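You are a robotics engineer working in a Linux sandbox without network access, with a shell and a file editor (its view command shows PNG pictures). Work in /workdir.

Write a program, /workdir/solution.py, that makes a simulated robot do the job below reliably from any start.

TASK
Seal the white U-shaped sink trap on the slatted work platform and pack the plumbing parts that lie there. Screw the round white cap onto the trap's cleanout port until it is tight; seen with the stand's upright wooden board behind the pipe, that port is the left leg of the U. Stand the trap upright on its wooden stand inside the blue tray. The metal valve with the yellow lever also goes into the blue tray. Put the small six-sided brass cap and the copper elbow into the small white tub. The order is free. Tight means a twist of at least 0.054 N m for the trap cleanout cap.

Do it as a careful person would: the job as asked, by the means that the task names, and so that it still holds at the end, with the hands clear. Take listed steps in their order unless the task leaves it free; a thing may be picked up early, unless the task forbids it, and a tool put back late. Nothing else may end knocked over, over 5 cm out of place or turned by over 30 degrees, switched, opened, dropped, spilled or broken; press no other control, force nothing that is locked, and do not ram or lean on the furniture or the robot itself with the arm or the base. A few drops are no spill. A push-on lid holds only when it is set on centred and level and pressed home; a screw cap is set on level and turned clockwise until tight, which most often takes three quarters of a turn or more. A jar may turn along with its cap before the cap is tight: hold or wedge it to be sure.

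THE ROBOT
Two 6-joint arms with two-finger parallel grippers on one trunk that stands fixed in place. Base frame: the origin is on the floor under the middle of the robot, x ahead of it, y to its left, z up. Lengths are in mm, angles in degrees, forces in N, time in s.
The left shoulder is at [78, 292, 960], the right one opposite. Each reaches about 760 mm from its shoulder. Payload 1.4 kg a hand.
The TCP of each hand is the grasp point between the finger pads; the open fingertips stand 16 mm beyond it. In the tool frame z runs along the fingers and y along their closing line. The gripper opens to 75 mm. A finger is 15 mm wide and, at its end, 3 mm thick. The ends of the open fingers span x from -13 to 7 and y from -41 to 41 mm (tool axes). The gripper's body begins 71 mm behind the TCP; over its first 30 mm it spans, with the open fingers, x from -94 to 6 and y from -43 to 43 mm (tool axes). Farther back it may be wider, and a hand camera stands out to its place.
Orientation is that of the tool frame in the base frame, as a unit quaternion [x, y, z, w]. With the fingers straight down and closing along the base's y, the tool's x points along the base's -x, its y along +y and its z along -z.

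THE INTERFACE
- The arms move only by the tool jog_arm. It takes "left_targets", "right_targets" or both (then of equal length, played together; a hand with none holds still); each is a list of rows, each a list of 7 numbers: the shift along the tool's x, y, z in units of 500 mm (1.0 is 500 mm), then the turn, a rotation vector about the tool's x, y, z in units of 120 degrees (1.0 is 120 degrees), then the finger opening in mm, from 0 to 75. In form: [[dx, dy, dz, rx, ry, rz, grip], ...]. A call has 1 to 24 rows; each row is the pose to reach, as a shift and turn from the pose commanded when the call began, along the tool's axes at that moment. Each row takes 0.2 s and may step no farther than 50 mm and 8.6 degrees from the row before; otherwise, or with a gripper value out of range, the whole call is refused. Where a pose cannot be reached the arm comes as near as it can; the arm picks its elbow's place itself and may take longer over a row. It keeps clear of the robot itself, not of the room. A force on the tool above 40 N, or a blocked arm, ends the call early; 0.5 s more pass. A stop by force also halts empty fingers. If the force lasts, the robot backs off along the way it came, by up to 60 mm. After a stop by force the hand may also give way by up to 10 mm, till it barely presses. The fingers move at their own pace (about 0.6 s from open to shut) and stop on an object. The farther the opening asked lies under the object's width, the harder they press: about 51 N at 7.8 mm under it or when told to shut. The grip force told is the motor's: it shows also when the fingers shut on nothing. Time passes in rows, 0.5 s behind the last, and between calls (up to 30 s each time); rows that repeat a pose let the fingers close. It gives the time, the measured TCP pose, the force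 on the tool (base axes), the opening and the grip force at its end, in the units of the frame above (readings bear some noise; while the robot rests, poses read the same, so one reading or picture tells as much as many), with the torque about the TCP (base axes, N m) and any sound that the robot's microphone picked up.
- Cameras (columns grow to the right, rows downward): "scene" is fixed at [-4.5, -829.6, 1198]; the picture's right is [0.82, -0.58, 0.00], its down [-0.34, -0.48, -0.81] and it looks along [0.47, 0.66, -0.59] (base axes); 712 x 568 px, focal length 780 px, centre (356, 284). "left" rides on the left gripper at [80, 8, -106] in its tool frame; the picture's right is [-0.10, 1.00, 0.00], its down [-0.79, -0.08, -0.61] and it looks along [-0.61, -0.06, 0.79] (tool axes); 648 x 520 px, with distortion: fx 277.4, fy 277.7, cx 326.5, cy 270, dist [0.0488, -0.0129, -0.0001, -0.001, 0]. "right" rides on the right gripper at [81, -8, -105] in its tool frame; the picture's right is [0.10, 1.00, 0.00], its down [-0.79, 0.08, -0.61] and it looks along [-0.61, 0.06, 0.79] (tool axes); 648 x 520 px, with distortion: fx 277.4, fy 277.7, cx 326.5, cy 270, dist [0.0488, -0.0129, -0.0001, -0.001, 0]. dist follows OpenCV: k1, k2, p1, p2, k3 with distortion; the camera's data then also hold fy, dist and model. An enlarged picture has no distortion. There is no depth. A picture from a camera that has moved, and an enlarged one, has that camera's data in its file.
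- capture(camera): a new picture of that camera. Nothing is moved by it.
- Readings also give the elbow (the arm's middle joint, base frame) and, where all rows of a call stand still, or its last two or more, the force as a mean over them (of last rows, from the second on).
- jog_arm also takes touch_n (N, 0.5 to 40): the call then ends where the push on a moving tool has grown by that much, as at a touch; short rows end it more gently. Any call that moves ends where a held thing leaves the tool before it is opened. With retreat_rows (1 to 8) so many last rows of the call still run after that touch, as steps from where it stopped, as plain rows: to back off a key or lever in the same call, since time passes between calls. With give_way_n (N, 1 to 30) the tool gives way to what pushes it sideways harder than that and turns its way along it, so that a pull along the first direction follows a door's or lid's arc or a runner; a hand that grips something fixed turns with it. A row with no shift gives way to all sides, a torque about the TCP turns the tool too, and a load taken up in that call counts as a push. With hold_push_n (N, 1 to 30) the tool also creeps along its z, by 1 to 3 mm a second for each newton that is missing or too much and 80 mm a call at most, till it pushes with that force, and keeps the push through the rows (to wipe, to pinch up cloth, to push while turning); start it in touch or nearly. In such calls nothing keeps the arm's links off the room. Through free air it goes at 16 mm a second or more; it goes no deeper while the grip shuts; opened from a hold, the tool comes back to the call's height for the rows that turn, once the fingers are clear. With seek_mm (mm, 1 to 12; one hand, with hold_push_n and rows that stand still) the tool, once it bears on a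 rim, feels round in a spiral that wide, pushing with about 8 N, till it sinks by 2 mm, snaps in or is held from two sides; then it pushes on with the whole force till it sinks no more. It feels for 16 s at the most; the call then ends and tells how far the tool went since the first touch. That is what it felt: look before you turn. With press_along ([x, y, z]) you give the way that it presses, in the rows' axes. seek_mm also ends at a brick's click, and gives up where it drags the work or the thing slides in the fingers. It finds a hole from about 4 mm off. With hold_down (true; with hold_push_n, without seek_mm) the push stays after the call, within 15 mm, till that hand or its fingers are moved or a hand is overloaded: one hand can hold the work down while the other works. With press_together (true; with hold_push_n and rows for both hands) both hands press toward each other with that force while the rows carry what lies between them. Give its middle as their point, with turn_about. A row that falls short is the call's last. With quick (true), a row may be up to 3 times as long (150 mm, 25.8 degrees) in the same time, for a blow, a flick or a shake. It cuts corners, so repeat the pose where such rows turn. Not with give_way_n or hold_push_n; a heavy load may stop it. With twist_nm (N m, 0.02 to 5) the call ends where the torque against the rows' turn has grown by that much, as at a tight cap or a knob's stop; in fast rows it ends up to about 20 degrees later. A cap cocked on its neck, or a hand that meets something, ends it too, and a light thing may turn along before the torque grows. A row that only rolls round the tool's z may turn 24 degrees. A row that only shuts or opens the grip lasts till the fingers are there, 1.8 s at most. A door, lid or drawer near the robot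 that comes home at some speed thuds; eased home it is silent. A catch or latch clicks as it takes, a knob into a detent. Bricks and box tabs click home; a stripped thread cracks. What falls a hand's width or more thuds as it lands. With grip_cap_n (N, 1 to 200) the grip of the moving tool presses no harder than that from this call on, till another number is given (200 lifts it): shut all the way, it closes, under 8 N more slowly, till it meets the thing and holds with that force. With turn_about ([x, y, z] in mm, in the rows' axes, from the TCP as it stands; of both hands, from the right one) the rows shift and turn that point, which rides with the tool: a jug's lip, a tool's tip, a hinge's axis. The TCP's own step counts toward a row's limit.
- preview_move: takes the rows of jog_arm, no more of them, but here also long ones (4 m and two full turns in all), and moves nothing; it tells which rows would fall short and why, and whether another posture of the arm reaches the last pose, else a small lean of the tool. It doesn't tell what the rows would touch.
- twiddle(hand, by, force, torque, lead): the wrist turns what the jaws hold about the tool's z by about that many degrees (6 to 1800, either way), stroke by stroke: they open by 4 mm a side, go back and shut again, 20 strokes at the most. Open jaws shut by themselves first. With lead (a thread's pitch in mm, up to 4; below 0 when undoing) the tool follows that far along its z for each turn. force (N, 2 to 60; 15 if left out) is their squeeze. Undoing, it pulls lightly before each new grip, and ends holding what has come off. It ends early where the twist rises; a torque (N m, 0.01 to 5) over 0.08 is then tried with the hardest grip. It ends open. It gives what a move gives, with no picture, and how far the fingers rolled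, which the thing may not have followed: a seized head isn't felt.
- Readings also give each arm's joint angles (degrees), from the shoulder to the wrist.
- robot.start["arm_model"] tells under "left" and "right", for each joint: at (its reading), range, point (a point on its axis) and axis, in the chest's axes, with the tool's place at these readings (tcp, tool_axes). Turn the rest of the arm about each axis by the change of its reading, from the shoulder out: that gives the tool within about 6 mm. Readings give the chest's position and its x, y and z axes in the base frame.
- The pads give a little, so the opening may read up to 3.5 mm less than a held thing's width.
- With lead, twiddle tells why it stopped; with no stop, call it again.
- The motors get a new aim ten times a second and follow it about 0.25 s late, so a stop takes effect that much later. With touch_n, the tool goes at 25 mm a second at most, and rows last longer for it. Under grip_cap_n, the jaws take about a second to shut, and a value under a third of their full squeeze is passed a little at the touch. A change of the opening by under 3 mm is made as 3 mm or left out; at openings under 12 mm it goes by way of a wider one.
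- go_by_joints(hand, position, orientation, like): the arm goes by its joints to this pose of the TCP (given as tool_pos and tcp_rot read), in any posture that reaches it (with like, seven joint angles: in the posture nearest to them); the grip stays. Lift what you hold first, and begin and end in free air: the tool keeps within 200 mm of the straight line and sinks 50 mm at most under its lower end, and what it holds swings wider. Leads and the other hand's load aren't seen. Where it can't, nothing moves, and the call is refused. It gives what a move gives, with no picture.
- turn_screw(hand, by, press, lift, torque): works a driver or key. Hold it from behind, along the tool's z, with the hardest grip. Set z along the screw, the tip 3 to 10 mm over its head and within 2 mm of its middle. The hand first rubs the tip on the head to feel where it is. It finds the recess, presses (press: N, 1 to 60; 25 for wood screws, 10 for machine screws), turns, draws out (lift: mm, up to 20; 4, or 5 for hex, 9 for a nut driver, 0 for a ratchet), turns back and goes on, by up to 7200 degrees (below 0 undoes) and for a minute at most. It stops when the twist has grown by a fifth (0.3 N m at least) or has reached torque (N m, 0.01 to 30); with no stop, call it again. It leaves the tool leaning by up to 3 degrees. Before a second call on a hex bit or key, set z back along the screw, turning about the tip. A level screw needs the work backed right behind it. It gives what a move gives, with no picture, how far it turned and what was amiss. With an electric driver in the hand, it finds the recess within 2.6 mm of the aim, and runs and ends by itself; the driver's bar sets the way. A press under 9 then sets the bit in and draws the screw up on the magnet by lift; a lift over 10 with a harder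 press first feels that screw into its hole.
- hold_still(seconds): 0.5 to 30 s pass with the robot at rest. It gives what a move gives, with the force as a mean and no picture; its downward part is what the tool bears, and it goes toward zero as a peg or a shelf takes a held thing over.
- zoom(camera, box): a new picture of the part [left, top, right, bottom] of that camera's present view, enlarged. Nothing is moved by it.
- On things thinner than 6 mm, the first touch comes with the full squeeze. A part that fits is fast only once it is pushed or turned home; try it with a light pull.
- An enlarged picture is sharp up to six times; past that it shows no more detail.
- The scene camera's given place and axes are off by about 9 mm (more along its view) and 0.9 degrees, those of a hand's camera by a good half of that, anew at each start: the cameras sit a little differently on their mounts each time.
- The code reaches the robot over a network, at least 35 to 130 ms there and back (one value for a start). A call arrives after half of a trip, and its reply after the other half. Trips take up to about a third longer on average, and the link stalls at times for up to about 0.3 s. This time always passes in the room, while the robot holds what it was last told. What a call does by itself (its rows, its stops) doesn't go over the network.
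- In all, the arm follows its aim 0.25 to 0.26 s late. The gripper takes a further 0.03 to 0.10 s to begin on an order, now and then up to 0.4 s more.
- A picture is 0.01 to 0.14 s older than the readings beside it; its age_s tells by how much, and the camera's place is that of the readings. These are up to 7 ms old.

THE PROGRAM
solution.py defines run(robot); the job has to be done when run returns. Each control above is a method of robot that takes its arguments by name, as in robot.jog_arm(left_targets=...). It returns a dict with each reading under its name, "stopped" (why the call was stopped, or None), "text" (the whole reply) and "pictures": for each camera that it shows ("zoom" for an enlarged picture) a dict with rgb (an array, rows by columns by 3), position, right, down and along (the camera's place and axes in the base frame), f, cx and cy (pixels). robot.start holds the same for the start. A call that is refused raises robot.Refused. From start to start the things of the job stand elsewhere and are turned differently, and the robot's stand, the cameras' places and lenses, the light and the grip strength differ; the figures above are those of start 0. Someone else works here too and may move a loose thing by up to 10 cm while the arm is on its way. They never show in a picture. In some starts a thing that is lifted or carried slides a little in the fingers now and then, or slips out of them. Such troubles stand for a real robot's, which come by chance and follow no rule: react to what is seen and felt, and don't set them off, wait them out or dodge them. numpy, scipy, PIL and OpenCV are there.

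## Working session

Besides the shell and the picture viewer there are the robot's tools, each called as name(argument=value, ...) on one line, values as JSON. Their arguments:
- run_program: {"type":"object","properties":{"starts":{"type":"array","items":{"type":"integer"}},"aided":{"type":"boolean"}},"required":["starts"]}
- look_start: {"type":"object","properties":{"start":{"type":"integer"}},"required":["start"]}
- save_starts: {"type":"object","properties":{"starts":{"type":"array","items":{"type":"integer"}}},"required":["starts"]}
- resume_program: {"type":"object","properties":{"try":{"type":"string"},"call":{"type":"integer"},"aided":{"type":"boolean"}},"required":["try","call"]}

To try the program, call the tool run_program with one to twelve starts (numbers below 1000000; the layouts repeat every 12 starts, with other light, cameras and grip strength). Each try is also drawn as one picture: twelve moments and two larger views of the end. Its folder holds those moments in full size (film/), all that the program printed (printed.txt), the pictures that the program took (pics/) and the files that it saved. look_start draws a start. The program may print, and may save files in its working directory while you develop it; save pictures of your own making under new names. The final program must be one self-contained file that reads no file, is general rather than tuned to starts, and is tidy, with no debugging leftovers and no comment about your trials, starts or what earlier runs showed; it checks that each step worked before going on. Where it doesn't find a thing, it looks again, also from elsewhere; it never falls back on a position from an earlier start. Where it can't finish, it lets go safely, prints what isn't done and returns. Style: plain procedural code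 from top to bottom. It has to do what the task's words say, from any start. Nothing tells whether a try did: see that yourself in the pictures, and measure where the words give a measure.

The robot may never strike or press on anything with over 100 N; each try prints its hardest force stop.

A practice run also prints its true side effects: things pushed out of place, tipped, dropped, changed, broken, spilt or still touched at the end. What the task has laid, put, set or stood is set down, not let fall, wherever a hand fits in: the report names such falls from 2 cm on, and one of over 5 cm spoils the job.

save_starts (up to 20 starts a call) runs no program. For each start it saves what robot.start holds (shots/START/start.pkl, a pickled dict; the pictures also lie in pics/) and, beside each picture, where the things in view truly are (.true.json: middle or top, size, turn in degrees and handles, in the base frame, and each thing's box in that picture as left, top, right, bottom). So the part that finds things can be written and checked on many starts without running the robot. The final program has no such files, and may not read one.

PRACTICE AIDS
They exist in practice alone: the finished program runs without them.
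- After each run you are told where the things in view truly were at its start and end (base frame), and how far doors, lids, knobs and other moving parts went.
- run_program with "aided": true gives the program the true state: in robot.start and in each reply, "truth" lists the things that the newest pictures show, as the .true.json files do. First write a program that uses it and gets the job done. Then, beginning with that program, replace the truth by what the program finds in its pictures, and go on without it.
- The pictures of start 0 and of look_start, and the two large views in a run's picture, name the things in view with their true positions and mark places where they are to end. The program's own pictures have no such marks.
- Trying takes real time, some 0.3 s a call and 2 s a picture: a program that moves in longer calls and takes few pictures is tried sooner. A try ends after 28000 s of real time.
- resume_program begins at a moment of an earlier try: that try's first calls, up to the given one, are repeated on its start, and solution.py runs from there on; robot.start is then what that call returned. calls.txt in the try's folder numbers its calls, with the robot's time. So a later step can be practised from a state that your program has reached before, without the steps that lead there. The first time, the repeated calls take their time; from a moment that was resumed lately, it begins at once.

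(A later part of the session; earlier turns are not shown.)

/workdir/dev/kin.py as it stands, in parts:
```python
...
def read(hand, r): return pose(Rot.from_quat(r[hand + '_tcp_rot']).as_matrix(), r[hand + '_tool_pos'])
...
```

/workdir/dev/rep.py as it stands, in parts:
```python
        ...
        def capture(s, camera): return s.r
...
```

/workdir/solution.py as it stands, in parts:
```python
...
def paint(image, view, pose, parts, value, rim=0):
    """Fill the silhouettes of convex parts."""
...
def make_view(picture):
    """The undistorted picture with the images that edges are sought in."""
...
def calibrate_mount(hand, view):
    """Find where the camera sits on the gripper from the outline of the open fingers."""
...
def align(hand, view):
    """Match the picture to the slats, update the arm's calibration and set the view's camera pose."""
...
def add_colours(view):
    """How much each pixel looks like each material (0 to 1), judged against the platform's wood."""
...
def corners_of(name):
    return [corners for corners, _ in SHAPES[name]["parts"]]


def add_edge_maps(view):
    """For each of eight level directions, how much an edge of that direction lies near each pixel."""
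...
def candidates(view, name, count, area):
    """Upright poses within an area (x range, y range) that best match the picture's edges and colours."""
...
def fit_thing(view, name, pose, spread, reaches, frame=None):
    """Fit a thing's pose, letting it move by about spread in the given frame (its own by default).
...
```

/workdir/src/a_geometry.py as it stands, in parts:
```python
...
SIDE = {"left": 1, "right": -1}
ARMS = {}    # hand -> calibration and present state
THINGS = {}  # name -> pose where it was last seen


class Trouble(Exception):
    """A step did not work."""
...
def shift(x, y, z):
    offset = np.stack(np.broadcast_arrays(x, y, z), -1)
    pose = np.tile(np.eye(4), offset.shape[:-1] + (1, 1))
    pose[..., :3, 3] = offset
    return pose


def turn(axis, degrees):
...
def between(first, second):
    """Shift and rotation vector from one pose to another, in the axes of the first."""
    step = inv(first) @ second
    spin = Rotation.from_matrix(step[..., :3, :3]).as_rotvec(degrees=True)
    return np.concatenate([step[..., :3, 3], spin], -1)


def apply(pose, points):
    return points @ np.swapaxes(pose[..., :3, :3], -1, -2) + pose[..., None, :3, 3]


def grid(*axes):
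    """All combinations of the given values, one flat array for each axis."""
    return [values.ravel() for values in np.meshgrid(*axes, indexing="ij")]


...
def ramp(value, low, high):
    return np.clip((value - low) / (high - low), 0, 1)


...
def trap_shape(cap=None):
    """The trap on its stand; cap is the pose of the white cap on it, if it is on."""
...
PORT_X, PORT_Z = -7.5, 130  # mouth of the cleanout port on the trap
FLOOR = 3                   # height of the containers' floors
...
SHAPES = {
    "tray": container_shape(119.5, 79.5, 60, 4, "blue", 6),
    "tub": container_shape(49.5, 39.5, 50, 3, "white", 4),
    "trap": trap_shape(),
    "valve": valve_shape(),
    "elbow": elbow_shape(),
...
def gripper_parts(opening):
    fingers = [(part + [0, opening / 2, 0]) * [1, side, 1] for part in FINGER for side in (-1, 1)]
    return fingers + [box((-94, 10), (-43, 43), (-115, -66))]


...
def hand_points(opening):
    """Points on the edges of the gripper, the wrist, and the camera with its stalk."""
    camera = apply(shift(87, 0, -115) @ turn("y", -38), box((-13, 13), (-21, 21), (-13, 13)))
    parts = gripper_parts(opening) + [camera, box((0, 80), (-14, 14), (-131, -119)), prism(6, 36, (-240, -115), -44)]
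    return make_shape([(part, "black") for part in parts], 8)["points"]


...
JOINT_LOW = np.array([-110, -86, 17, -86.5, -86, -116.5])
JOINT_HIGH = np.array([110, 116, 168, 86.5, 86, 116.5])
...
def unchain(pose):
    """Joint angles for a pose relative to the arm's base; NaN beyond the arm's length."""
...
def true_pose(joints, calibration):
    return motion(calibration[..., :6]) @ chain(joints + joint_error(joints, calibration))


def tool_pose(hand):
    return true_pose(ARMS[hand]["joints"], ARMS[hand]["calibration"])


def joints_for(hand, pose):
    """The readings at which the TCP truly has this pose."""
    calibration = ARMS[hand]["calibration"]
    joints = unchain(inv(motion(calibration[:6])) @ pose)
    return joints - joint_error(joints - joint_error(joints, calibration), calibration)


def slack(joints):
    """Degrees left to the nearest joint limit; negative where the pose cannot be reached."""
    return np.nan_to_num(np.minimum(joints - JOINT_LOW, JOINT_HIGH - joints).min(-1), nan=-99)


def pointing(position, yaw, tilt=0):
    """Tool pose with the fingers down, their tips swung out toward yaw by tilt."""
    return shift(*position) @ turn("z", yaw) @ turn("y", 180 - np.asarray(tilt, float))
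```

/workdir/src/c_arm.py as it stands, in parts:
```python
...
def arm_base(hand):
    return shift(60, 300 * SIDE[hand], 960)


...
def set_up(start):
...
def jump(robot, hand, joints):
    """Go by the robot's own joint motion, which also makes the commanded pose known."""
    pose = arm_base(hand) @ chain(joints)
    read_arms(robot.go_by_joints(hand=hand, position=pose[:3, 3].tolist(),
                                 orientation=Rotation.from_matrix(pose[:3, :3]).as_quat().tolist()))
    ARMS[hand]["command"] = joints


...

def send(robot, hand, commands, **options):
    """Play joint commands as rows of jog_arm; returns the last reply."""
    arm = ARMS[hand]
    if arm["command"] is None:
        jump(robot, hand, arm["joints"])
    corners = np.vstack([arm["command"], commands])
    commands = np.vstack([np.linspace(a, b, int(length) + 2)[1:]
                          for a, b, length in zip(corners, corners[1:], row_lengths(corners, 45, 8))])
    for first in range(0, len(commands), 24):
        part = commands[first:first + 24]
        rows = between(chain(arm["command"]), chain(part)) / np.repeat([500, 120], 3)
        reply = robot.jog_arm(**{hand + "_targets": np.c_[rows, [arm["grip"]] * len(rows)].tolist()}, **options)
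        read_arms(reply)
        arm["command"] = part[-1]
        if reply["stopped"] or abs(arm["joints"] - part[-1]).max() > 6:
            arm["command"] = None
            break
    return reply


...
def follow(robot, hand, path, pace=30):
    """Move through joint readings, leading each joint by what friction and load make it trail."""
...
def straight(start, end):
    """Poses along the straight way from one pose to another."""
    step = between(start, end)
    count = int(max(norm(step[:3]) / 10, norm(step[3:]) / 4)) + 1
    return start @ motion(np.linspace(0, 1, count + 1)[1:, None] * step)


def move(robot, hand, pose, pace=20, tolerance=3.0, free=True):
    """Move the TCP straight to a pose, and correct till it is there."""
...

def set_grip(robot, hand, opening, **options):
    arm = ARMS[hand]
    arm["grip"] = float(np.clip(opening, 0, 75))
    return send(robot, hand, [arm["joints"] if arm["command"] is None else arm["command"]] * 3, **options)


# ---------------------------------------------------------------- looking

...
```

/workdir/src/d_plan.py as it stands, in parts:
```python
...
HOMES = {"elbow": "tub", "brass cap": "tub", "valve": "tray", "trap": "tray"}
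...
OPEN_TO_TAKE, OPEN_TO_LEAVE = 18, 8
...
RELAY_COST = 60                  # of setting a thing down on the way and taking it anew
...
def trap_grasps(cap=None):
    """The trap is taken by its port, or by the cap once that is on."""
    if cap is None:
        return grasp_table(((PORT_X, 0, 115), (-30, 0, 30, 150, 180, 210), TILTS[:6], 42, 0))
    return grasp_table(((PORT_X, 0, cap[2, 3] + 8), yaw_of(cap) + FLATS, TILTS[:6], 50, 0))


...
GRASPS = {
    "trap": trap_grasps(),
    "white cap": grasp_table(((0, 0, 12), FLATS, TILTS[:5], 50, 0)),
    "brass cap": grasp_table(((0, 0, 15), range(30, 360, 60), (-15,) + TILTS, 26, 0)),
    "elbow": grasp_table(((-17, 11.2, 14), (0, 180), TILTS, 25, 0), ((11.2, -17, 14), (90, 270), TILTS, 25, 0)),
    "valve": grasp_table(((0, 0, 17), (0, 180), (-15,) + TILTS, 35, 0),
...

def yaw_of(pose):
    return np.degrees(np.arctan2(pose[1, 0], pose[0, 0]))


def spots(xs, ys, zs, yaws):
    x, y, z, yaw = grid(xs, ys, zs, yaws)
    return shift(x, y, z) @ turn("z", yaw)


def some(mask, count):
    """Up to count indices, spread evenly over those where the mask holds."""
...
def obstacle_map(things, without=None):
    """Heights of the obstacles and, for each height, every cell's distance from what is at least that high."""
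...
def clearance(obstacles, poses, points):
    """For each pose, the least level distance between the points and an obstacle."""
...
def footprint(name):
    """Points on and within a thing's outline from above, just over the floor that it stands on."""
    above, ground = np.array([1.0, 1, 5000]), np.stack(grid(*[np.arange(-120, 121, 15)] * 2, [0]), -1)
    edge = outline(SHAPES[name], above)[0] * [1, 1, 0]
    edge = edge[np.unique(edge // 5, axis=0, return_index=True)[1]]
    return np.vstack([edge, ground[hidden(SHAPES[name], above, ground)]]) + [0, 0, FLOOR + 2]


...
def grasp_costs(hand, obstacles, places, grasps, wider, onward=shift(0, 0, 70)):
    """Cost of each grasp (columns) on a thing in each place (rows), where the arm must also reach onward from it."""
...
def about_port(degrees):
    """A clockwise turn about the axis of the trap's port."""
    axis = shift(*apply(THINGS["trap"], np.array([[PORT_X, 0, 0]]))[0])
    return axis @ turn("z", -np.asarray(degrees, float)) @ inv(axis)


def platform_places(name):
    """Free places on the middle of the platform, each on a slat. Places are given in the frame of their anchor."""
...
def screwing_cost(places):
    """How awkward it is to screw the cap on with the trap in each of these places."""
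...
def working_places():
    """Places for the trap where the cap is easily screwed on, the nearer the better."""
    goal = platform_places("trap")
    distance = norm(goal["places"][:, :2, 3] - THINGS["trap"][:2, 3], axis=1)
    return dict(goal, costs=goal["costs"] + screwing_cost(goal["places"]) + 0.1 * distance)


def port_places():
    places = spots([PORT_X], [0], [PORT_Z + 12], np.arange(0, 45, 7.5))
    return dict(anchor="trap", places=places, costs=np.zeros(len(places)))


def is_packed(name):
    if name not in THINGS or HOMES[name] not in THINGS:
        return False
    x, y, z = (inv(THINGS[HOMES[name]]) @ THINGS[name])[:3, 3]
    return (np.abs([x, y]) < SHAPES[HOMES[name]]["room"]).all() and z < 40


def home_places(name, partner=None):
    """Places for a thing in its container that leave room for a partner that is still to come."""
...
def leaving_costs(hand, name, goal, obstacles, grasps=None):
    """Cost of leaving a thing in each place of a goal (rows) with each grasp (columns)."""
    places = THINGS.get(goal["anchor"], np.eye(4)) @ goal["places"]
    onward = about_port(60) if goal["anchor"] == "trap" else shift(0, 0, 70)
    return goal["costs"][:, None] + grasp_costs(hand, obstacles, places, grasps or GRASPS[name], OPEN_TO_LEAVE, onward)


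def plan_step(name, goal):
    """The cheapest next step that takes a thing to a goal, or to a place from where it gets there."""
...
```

```bash
cd /workdir; python - <<'E'
s=open('src/c_arm.py').read()
i=s.index('# ---------------------------------------------------------------- looking')
s=s[:i].rstrip('\n')+'\n'
s=s.replace('''def set_grip(robot, hand, opening, **options):''','''def set_grip(robot, hand, opening):''').replace('''arm["command"]] * 3, **options)''','''arm["command"]] * 3)''')
s=s.replace("def send(robot, hand, commands, **options):","def send(robot, hand, commands):").replace(".tolist()}, **options)",".tolist()})")
open('src/c_arm.py','w').write(s)
s=open('src/d_plan.py').read()
s=s.replace('''def yaw_of(pose):
    return np.degrees(np.arctan2(pose[1, 0], pose[0, 0]))


''','')
open('src/d_plan.py','w').write(s)
s=open('src/a_geometry.py').read()
s=s.replace('''def grid(*axes):''','''def yaw_of(pose):
    return np.degrees(np.arctan2(pose[1, 0], pose[0, 0]))


def upright(pose, z):
    """The pose made level and set to this height."""
    return shift(pose[0, 3], pose[1, 3], z) @ turn("z", yaw_of(pose))


def grid(*axes):''')
open('src/a_geometry.py','w').write(s)
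E
cat > src/e_look.py <<'E'


# ---------------------------------------------------------------- looking

TYPICAL_SCORE = {"tray": 0.83, "trap": 0.85, "tub": 0.92, "white cap": 0.9, "valve": 0.55, "elbow": 0.52,
                 "brass cap": 0.8}
LOOKALIKES = {"tub": ["trap"], "white cap": ["trap", "tub"], "brass cap": ["valve"]}
PLATFORM_AREA = (-170, 170), (-540, 540)
LYING = [8, 8, 0.4, 0.4, 0.4, 8]  # how freely a thing's pose is fitted while it lies on the platform


def look(robot, hand):
    """A new picture of a hand's camera, matched to the platform."""
    arm = ARMS[hand]
    view = make_view(robot.capture(camera=hand)["pictures"][hand])
    if not arm["aligned"]:
        calibrate_mount(hand, view)
    paint(view["clear"], view, inv(arm["mount"]), gripper_parts(arm["opening"]), 0, 3)
    view["unladen"] = view["clear"].copy()
    if arm["held"]:
        paint(view["clear"], view, inv(arm["mount"]) @ arm["hold"], corners_of(arm["held"]), 0, 3)
    align(hand, view)
    add_colours(view)
    add_edge_maps(view)
    return view


def view_for(view, name):
    """The view without the parts in which other things hide this one or could be taken for it."""
    clear = view["clear"].copy()
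    local = {other: inv(view["camera"]) @ pose for other, pose in THINGS.items()}
    for other in THINGS.keys() - {name}:
        alike, around = other in LOOKALIKES.get(name, []), other == HOMES.get(name) and is_packed(name)
        within = name == HOMES.get(other) and is_packed(other)
        if alike or around or within or name in local and norm(local[other][:3, 3]) < norm(local[name][:3, 3]):
            free = np.ones_like(clear)
            paint(free, view, local[other], corners_of(other), 0, 1)
            if around:
                paint(free, view, local[other], corners_of(other)[1:], 1)
            clear *= free
    return dict(view, clear=clear)


def locate(view, name, thorough):
    """Best pose of a thing in the picture and how sure it is (about 1); sought near its last place, if it has one."""
    view = view_for(view, name)

    def fit(pose):
        pose, score, share = fit_thing(view, name, pose, LYING, (4, 3, 2, 1.5))
        return pose, score / TYPICAL_SCORE[name] * ramp(share, 0.1, 0.45), share

    fits, area = [], PLATFORM_AREA
    if name in THINGS:
        fits, area = [fit(THINGS[name])], THINGS[name][:2, 3:] + [-130, 130]
    if thorough or not fits or fits[0][1] < 0.85 and fits[0][2] > 0.45:
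        fits += [fit(pose) for pose in candidates(view, name, 5, area)]
    return max(fits, key=lambda fit: fit[1], default=(None, 0))[:2]


def note(name, pose):
    """Record a thing's pose; what lies in it goes with it."""
    if name in THINGS:
        repeat = SHAPES[name]["repeat"]
        pose = pose @ turn("z", -repeat * round(yaw_of(inv(THINGS[name]) @ pose) / repeat))
        for content in [content for content, home in HOMES.items() if home == name and is_packed(content)]:
            THINGS[content] = pose @ inv(THINGS[name]) @ THINGS[content]
    THINGS[name] = pose
    if name in HOMES or name == "white cap":
        THINGS[name] = upright(pose, FLOOR if name in HOMES and is_packed(name) else 0)


def observe(robot, hand, sought=None):
    """Take a picture and note the things that it shows; returns their names and the view."""
    view, seen = look(robot, hand), []
    for name in TYPICAL_SCORE:
        if name != ARMS[hand]["held"] and (name != "white cap" or SCREWING["cap"] is None) and ARMS[hand]["aligned"]:
            pose, quality = locate(view, name, name == sought)
            stays = name in THINGS and quality > 0 and norm((pose - THINGS[name])[:2, 3]) < 15
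            if quality > (0.6 if stays else 0.85):
                note(name, pose)
                seen.append(name)
    return seen, view
E
cat > src/f_task.py <<'E'


# ---------------------------------------------------------------- handling

WEIGHTS = {"trap": 3.5, "valve": 2.5}
HIGH = 200  # height of the TCP at which the empty hand clears everything


def within_limits(joints):
    return np.clip(joints, JOINT_LOW, JOINT_HIGH)


def rest_joints(hand):
    return np.array([30 * SIDE[hand], 10, 130, 40, 0, 0.0])


def park(robot, hand):
    if abs(ARMS[hand]["joints"] - rest_joints(hand)).max() > 5:
        cross(robot, hand, true_pose(rest_joints(hand), ARMS[hand]["calibration"]))


def cross(robot, hand, pose):
    """Rise, cross over and come down to a pose; a load goes no higher than the things on the way demand."""
    arm, now = ARMS[hand], tool_pose(hand)
    obstacles, points = obstacle_map(THINGS, arm["held"]), hand_points(round(arm["opening"]))
    lowest = min(now[2, 3], pose[2, 3])
    if arm["held"]:
        points = np.vstack([points, apply(arm["hold"], footprint(arm["held"]) - [0, 0, FLOOR + 2])])
    elif norm(between(now, pose)[:3]) > 80:
        lowest = HIGH
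    for level in np.arange(lowest, 340, 15):
        up, down = (within_limits(joints_for(hand, straight(end, shift(0, 0, max(level - end[2, 3], 0)) @ end)))
                    for end in (now, pose))
        way = np.linspace(up[-1], down[-1], 40)
        poses = shift(0, 0, -12) @ true_pose(way, arm["calibration"])
        if np.isfinite(way).all() and clearance(obstacles, poses, points).min() > 15:
            for path in (up, way, np.vstack([down[::-1], within_limits(joints_for(hand, pose))])):
                if abs(path[-1] - arm["joints"]).max() > 2:
                    follow(robot, hand, path)
            return
    raise Trouble(f"the {hand} arm finds no free way")


def travel(robot, hand, pose):
    for other in SIDE.keys() - {hand}:
        park(robot, other)
    cross(robot, hand, pose)


def viewpoint(hand, point, swing=0):
    """A pose from which the hand's camera looks down on a point."""
    base = ARMS[hand]["calibration"][:2]
    x, y = point - base
    return (shift(*base, HIGH) @ turn("z", np.degrees(np.arctan2(y, x)))
            @ pointing((np.clip(np.hypot(x, y) - 60, 230, 420), 0, 0), swing))


def nearest_hand(point):
    return min(SIDE, key=lambda hand: norm(point - ARMS[hand]["calibration"][:2]))


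def first_look(robot, hand):
    """Tie an arm to the platform, and along the slats to what the other arm has seen."""
    set_grip(robot, hand, 75)
    for x, y, tilt in ((410, 250, 8), (380, 300, 0), (430, 330, 12), (350, 220, 5)):
        jump(robot, hand, unchain(inv(arm_base(hand)) @ pointing((x, y * SIDE[hand], 860), 0, tilt)))
        view = look(robot, hand)
        if view["aligned"]:
            fits = {name: locate(view, name, True) for name in THINGS}
            offsets = [(pose - THINGS[name])[1, 3] for name, (pose, quality) in fits.items() if quality > 0.85]
            ARMS[hand]["calibration"][1] -= np.median(offsets) if offsets else 0
            return
    raise Trouble(f"the {hand} camera does not find the platform")


def search(robot, name):
    """Look over the whole platform till a thing is found."""
    THINGS.pop(name, None)
    for x, y in zip(*grid((0, 110, -110), (0, 200, -200, 380, -380))):
        hand = nearest_hand([x, y])
        travel(robot, hand, viewpoint(hand, np.array([x, y])))
        if name in observe(robot, hand)[0]:
            return
    raise Trouble(f"the {name} is not found")


def inspect(robot, name):
    """Look at a thing from above; if it is not there, look from other sides, and then everywhere."""
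    if name in THINGS:
        hand = nearest_hand(THINGS[name][:2, 3])
        for swing in (0, 50, -50):
            travel(robot, hand, viewpoint(hand, THINGS[name][:2, 3], swing))
            if name in observe(robot, hand, name)[0]:
                return
    search(robot, name)


def single_grasp(step):
    return dict(poses=step["grasp"][None], widths=np.array([step["width"]]))


def take(robot, step):
    """Come down on a thing, looking again on the way, and shut the fingers on it."""
    name, hand, grasp, arm = step["name"], step["hand"], step["grasp"], ARMS[step["hand"]]
    set_grip(robot, hand, step["width"] + OPEN_TO_TAKE)
    for _ in range(3):
        expected = THINGS[name] @ grasp
        travel(robot, hand, shift(0, 0, 55) @ expected)
        if name not in observe(robot, hand, name)[0]:
            raise Trouble(f"the {name} is not where it was")
        cost = grasp_costs(hand, obstacle_map(THINGS, name), THINGS[name][None], single_grasp(step), OPEN_TO_TAKE)
        if cost.item() > 120:
            raise Trouble(f"the {name} has to be taken another way")
        if norm(between(expected, THINGS[name] @ grasp)) < 15:
            break
    move(robot, hand, shift(0, 0, 35) @ THINGS[name] @ grasp, 15)
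    move(robot, hand, THINGS[name] @ grasp, 8)
    miss = between(THINGS[name] @ grasp, tool_pose(hand))
    if norm(miss[:3]) > 7:
        raise Trouble(f"the hand does not get down to the {name}")
    set_grip(robot, hand, 0)
    if not -5 < arm["opening"] - step["width"] < 4:
        raise Trouble(f"the fingers have not got hold of the {name}")
    arm.update(held=name, hold=inv(grasp @ shift(miss[0], 0, miss[2])), load=WEIGHTS.get(name, 0))


def let_go(robot, hand):
    """Open the fingers a little and lift the hand off what it held."""
    arm = ARMS[hand]
    arm["load"] = 0
    follow(robot, hand, [arm["joints"]])
    set_grip(robot, hand, arm["opening"] + OPEN_TO_LEAVE + 1)
    arm["held"] = None
    now = tool_pose(hand)
    follow(robot, hand, within_limits(joints_for(hand, straight(now, shift(0, 0, 70) @ now))), 15)


def bring_over(robot, step):
    """Carry the held thing over the best place of its goal, checked in a picture from there; returns the place."""
    name, hand, goal, arm = step["name"], step["hand"], step["goal"], ARMS[step["hand"]]
    height, confirmed = 70 if goal["anchor"] in HOMES.values() else 25, False
    for _ in range(5):
        places = THINGS.get(goal["anchor"], np.eye(4)) @ goal["places"]
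        costs = leaving_costs(hand, name, goal, obstacle_map(THINGS, name), single_grasp(step))[:, 0]
        misses = norm(between(tool_pose(hand) @ arm["hold"], shift(0, 0, height) @ places), axis=1)
        best = (costs + np.minimum(misses, 30)).argmin()
        if np.isinf(costs[best]):
            break
        if confirmed and misses[best] < 20:
            return places[best]
        travel(robot, hand, shift(0, 0, height) @ places[best] @ inv(arm["hold"]))
        confirmed = goal["anchor"] in observe(robot, hand, goal["anchor"])[0] + [None]
        if not confirmed:
            travel(robot, hand, viewpoint(hand, places[best][:2, 3]))
            observe(robot, hand, goal["anchor"])
    raise Trouble(f"there is no way to put the {name} down as planned")


def set_down(robot, step):
    """Carry the held thing to its goal and leave it there."""
    name, hand, arm = step["name"], step["hand"], ARMS[step["hand"]]
    for _ in range(3):
        target = bring_over(robot, step) @ inv(arm["hold"])
        above = shift(0, 0, tool_pose(hand)[2, 3] - target[2, 3]) @ target
        move(robot, hand, shift(0, 0, -8) @ above, 8)
        move(robot, hand, shift(0, 0, -1) @ target, 8, free=False)
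        if tool_pose(hand)[2, 3] < target[2, 3] + 12:
            note(name, tool_pose(hand) @ arm["hold"])
            let_go(robot, hand)
            return
        move(robot, hand, above, 10, free=False)
    raise Trouble(f"the {name} does not go down into its place")


def carry_out(robot, step):
    if np.isinf(step["cost"]):
        raise Trouble(f"no arm can take the {step['name']} to its place")
    take(robot, step)
    now = tool_pose(step["hand"])
    move(robot, step["hand"], shift(0, 0, 20) @ now, 8, free=False)
    if step["goal"]["anchor"] == "trap":
        seat_cap(robot, step)
        turn_cap(robot, step["hand"])
    else:
        set_down(robot, step)


# ---------------------------------------------------------------- the cleanout cap

THREAD_TOP, THREAD_TURN = 6, 540  # the thread takes the cap this far over the rim and draws it down in this turn
PRESS = 7                         # keeps the trap from turning along till the twist is well over what is asked


def cap_on_trap(hand):
    return inv(THINGS["trap"]) @ tool_pose(hand) @ ARMS[hand]["hold"]


def cap_offset(robot, hand):
    """Where the held cap's underside is from the port's mouth in a new picture, in the trap's axes."""
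    seen, view = observe(robot, hand)
    if "trap" not in seen:
        raise Trouble("the trap is not seen under the cap")
    tool, arm = tool_pose(hand), ARMS[hand]
    pose, score, _ = fit_thing(dict(view, clear=view["unladen"]), "white cap", tool @ arm["hold"],
                               [2, 0.5, 0.3, 0.2, 0.2, 0.5], (4, 3, 2, 1), tool)
    if score > 0.6:
        arm["hold"] = inv(tool) @ pose
    return cap_on_trap(hand)[:3, 3] - [PORT_X, 0, PORT_Z]


def seat_cap(robot, step):
    """Lower the cap on to the port, steering by the pictures, till the thread holds it up over the rim."""
    hand, arm, drift = step["hand"], ARMS[step["hand"]], np.zeros(3)
    for _ in range(6):
        place = bring_over(robot, step)
        place = upright(inv(THINGS["trap"]) @ place, PORT_Z)
        for height in (26, 19, 14, 10, -4):
            move(robot, hand, THINGS["trap"] @ shift(*([0, 0, height] - drift)) @ place @ inv(arm["hold"]), 3,
                 free=False)
            offset = cap_offset(robot, hand)
            if 0 < height < 26:
                drift += offset * [0.5, 0.5, 0]
        if offset[2] > THREAD_TOP / 2 and norm(offset[:2]) < 3:
            return
        move(robot, hand, shift(0, 0, 30) @ tool_pose(hand), 5, free=False)
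    raise Trouble("the cap does not catch the thread")


def stroke_room(hand, pose):
    """How many degrees the arm can turn the cap on from this tool pose."""
    able = slack(joints_for(hand, about_port(np.arange(0, 226, 5)) @ pose)) > 1
    return 5 * (np.cumprod(able).sum() - 1)


def turn_cap(robot, hand):
    """Press on the held cap and turn it as far as the arm goes, or till the trap turns along with it."""
    arm = ARMS[hand]
    level = upright(tool_pose(hand) @ arm["hold"], 0) @ inv(arm["hold"])
    room = stroke_room(hand, shift(0, 0, PORT_Z + THREAD_TOP) @ level)
    arm["load"] = -PRESS
    while room >= 20 and not SCREWING["tight"]:
        angle = min(room, 60 if SCREWING["turned"] < THREAD_TURN - 90 else 20)
        before, start = cap_on_trap(hand), THINGS["trap"] @ shift(PORT_X, 0, 0)
        height = PORT_Z + THREAD_TOP * max(1 - SCREWING["turned"] / THREAD_TURN, 0)
        level = shift(*start[:2, 3], height) @ turn("z", yaw_of(level @ arm["hold"])) @ inv(arm["hold"])
        path = about_port(np.linspace(0, angle, int(angle / 4) + 1)) @ level
        follow(robot, hand, within_limits(joints_for(hand, path)))
        level, room = path[-1], room - angle
        if norm(cap_offset(robot, hand)[:2]) > 5:
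            raise Trouble("the cap has come off the thread")
        gained = yaw_of(inv(cap_on_trap(hand)) @ before)
        SCREWING["turned"] += gained
        SCREWING["tight"] = gained < 0.3 * angle and SCREWING["turned"] > THREAD_TURN / 2
    cap = shift(PORT_X, 0, height) @ turn("z", yaw_of(cap_on_trap(hand)))
    SCREWING["cap"], SHAPES["trap"], GRASPS["trap"] = cap, trap_shape(cap), trap_grasps(cap)
    THINGS.pop("white cap", None)
    let_go(robot, hand)


def regrip_cap(robot):
    """Take the cap on the trap by the flats that allow the longest stroke, and turn it on."""
    grasps = [grasp for grasp in GRASPS["trap"]["poses"] if grasp[2, 2] < -0.999]
    hand, grasp = max(((hand, grasp) for hand in SIDE for grasp in grasps),
                      key=lambda choice: stroke_room(choice[0], THINGS["trap"] @ choice[1]))
    take(robot, dict(name="trap", hand=hand, grasp=grasp, width=50))
    ARMS[hand].update(held="white cap", hold=ARMS[hand]["hold"] @ SCREWING["cap"])
    turn_cap(robot, hand)


# ---------------------------------------------------------------- the job

def seal_step(robot):
    """One step toward a tight cap: move the trap within reach, put the cap on, or turn it further."""
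    if SCREWING["cap"] is None:
        inspect(robot, "white cap")
        inspect(robot, "trap")
    awkward = screwing_cost(THINGS["trap"][None])[0]
    if awkward > RELAY_COST:
        step = plan_step("trap", working_places())
        if step["cost"] + RELAY_COST < awkward:
            return carry_out(robot, step)
    if SCREWING["cap"] is None:
        carry_out(robot, plan_step("white cap", port_places()))
    else:
        regrip_cap(robot)


def pack_step(robot, names, partners):
    """One step toward packing whichever of these things is best packed first."""
    for name in [HOMES[names[0]], *names]:
        inspect(robot, name)
    steps = [plan_step(name, home_places(name, *[other for other in partners if other != name]))
             for name in names if not is_packed(name)]
    if steps:
        carry_out(robot, min(steps, key=lambda step: step["cost"]))


def recover(robot):
    """Free both hands: what is still held is set down on the platform."""
    for hand, arm in ARMS.items():
        name, arm["load"] = arm["held"], 0
        if name and arm["opening"] > 15:
            arm["load"] = WEIGHTS.get(name, 0)
            move(robot, hand, shift(0, 0, 25) @ tool_pose(hand), 8, free=False)
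            set_down(robot, dict(name=name, hand=hand, grasp=inv(arm["hold"]), width=round(arm["opening"]),
                                 goal=platform_places(name)))
        elif name:
            THINGS[name], arm["held"] = upright(tool_pose(hand) @ arm["hold"], 0), None
        elif arm["grip"] == 0:
            let_go(robot, hand)


def work(robot, done, step, tries):
    """Repeat a step till its job is done or it has been tried often enough."""
    for _ in range(tries):
        if done():
            return
        try:
            step()
        except (Trouble, robot.Refused) as trouble:
            print("Trouble:", trouble)
            recover(robot)


def unpacked(*names):
    return [name for name in names if not is_packed(name)]


def run(robot):
    set_up(robot.start)
    SCREWING.update(cap=None, turned=0, tight=False)
    SHAPES["trap"], GRASPS["trap"] = trap_shape(), trap_grasps()
    for hand in ("right", "left"):
        first_look(robot, hand)
        for y in (330, 80):
            cross(robot, hand, viewpoint(hand, np.array([0, y * SIDE[hand]])) @ shift(0, 0, -50))
            observe(robot, hand)
        park(robot, hand)
    for name in TYPICAL_SCORE:
        if name not in THINGS:
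            search(robot, name)
    small = "elbow", "brass cap"
    work(robot, lambda: not unpacked(*small), lambda: pack_step(robot, unpacked(*small), unpacked(*small)), 8)
    work(robot, lambda: is_packed("valve"), lambda: pack_step(robot, ["valve"], ["trap"]), 6)
    work(robot, lambda: SCREWING["tight"], lambda: seal_step(robot), 14)
    work(robot, lambda: is_packed("trap"), lambda: pack_step(robot, ["trap"], []), 6)
    for name in HOMES:
        inspect(robot, name)
    for hand in SIDE:
        park(robot, hand)
    print("not done:", unpacked(*HOMES), SCREWING["tight"])
E
python - <<'E'
s=open('/workdir/src/a_geometry.py').read()
s=s.replace('''THINGS = {}  # name -> pose where it was last seen
''','''THINGS = {}  # name -> pose where it was last seen
SCREWING = {}  # the cap's pose on the trap, how far it is turned, and whether it is tight
''')
open('/workdir/src/a_geometry.py','w').write(s)
E
cat > dev/hook.py <<'E'


# ---- dev hook
import pickle, time, traceback, builtins, copy
np.set_printoptions(precision=1, suppress=True, linewidth=200)
TN = {'tray': 'parts tray', 'tub': 'small white tub', 'trap': 'sink trap', 'valve': 'ball valve', 'elbow': 'copper elbow', 'white cap': 'trap cleanout cap', 'brass cap': 'brass test cap'}
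NOTES = []; REC = [None]
def say(*a): NOTES.append(f"[{len(REC[0].log) - 1} {REC[0].t:.0f}s] " + ' '.join(map(str, a)))
def print(*a): say('PRINT', *a); builtins.print(f'[{len(REC[0].log) - 1}]', *a)
class Rec:
    def __init__(s, robot):
        s.r = robot; s.start = robot.start; s.Refused = robot.Refused; s.log = [('start', {}, robot.start)]; s.truth = robot.start.get('truth'); s.t = 0; s.states = {}
    def __getattr__(s, name):
        def call(**kw):
            if name == 'capture': s.states[len(s.log)] = copy.deepcopy((ARMS, THINGS, SCREWING))
            try: r = getattr(s.r, name)(**kw)
            except s.r.Refused as e:
                s.log.append((name, kw, str(e))); say('REFUSED', e); raise
            q = dict(r); s.t = r.get('time_s') or s.t
            if r.get('pictures'): q['pictures'] = {k: dict(p, rgb=cv2.imencode('.png', p['rgb'])[1]) for k, p in r['pictures'].items()}
            s.log.append((name, kw, q)); s.truth = r.get('truth') or s.truth
            ex = {k: v for k, v in r.items() if not (k.startswith(('left_', 'right_', 'chest')) or k in ('text', 'pictures', 'truth', 'time_s')) and v and 'allow' not in k}
            if ex: say('EXTRA', ex)
            return r
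        return call
def short(T): return f"({T[0,3]:.0f},{T[1,3]:.0f},{T[2,3]:.0f};{yaw_of(T):.0f})"
QS = {}
def wrap(fn, before=None, after=None):
    f = globals()[fn]
    def g(*a, **k):
        if before: before(*a, **k)
        r = f(*a, **k)
        if after: after(r, *a, **k)
        return r
    globals()[fn] = g
def _obs(r, robot, hand, sought=None):
    say('look', hand[0], short(tool_pose(hand)), '' if r[1]['aligned'] else 'NOT-ALIGNED', sought or '', '|', *[f"{n[:5]}{'' if n in r[0] else '?'}={q:.2f}{short(p) if n == sought or m > 12 else ''}" for n, (p, q, m) in QS.items() if q > 0.3]); QS.clear()
wrap('locate', after=lambda r, view, name, *a: QS.update({name: (*r, norm((r[0] - THINGS[name])[:2, 3]) if name in THINGS and r[0] is not None else 99)}))
wrap('observe', lambda *a: QS.clear(), _obs)
wrap('take', lambda robot, s: say('TAKE', s['name'], s['hand'], 'w', s['width'], 'tilt', round(np.degrees(np.arccos(min(1, -s['grasp'][2, 2])))), 'cost', round(s.get('cost', 0)), '->', s.get('goal', {}).get('anchor')),
     lambda r, robot, s: say('held', ARMS[s['hand']]['opening'], ARMS[s['hand']]['squeeze'], (inv(s['grasp']) @ inv(ARMS[s['hand']]['hold']))[:3, 3]))
wrap('bring_over', after=lambda r, robot, s: say('place', short(r), short(inv(THINGS.get(s['goal']['anchor'], np.eye(4))) @ r)))
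wrap('let_go', lambda robot, h: say('LET GO', ARMS[h]['held'], short(tool_pose(h) @ ARMS[h]['hold']) if ARMS[h]['held'] else '', ARMS[h]['opening']))
wrap('cap_offset', after=lambda r, robot, h: say('   offset', r, 'turned', round(SCREWING['turned']), 'trap', short(THINGS['trap']), 'hold', ARMS[h]['hold'][:3, 3]))
_run = run
def run(robot):
    rec = REC[0] = Rec(robot); NOTES.clear(); t0 = time.time()
    try: _run(rec)
    except Exception: print(traceback.format_exc())
    builtins.print('turned', round(SCREWING['turned']), 'tight', SCREWING['tight'], 'real', round(time.time() - t0), 'cpu', round(time.process_time()))
    pickle.dump(rec.log, open('log.pkl', 'wb')); pickle.dump(rec.states, open('states.pkl', 'wb')); open('notes.txt', 'w').write('\n'.join(NOTES) + '\n')
E
cat > mk.sh <<'E'
#!/bin/sh
cd /workdir; if [ "$1" = final ]; then cat src/[a-z]_*.py > solution.py; else cat src/[a-z]_*.py dev/hook.py > solution.py; fi; python -c "import solution" && wc -l solution.py
E
chmod +x mk.sh; ./mk.sh
```

```text
1465 solution.py
```

run_program(starts=[9], aided=true)

```text
start 9: the program ran to its end; ended at 977 s after 465 calls; force stops 0; side effects: none; picture: runs/015_start9/film.png
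truly, at the start (base frame, mm): sink trap middle [550.0, -98.0, 565.0], turned 65.0 degrees; parts tray top [428.0, -443.0, 503.0], turned 73.0 degrees; brass test cap middle [412.0, 53.0, 510.0], turned 144.0 degrees; small white tub middle [488.0, 199.0, 525.0], turned 89.0 degrees; copper elbow middle [406.0, 175.0, 512.0], turned -5.0 degrees; ball valve middle [489.0, 100.0, 522.0], turned -176.0 degrees; parts tray middle [428.0, -443.0, 530.0], turned 73.0 degrees; ball valve lever middle [474.0, 99.0, 548.0], turned to 0.0 degrees (shut 90.0, open 0.0); trap cleanout cap middle [420.0, -20.0, 509.0], turned 0.0 degrees; work platform middle [503.0, -101.0, 460.0], turned 90.0 degrees
truly, at the end (base frame, mm): sink trap middle [428.0, -442.0, 569.0], turned 72.0 degrees; brass test cap middle [491.0, 219.0, 514.0], turned -140.0 degrees; small white tub middle [486.0, 199.0, 525.0], turned 88.0 degrees; copper elbow middle [478.0, 184.0, 516.0], turned 85.0 degrees; ball valve middle [456.0, -223.0, 522.0], turned -23.0 degrees; parts tray middle [428.0, -443.0, 530.0], turned 73.0 degrees; trap cleanout cap middle [425.0, -449.0, 643.0], turned -107.0 degrees; ball valve lever middle [470.0, -229.0, 548.0], turned to 0.0 degrees (shut 90.0, open 0.0)
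truly, parts that move: ball valve lever turns from 90 (shut) to 0 (open) degrees: 0 at the start, 0 to 0 on the way, 0 at the end; work platform far legs turns from 0 (shut) to 104 (open) degrees: -0 at the start, -0 to -0 on the way, -0 at the end; work platform near legs turns from 0 (shut) to 104 (open) degrees: -0 at the start, -0 to -0 on the way, -0 at the end
[112] Trouble: there is no way to put the valve down as planned
[159] Trouble: there is no way to put the valve down as planned
[203] Trouble: there is no way to put the valve down as planned
[221] Trouble: the valve has to be taken another way
[259] Trouble: there is no way to put the valve down as planned
[303] Trouble: there is no way to put the valve down as planned
[465] not done: ['valve'] True
turned 542 tight True real 2041 cpu 177
```

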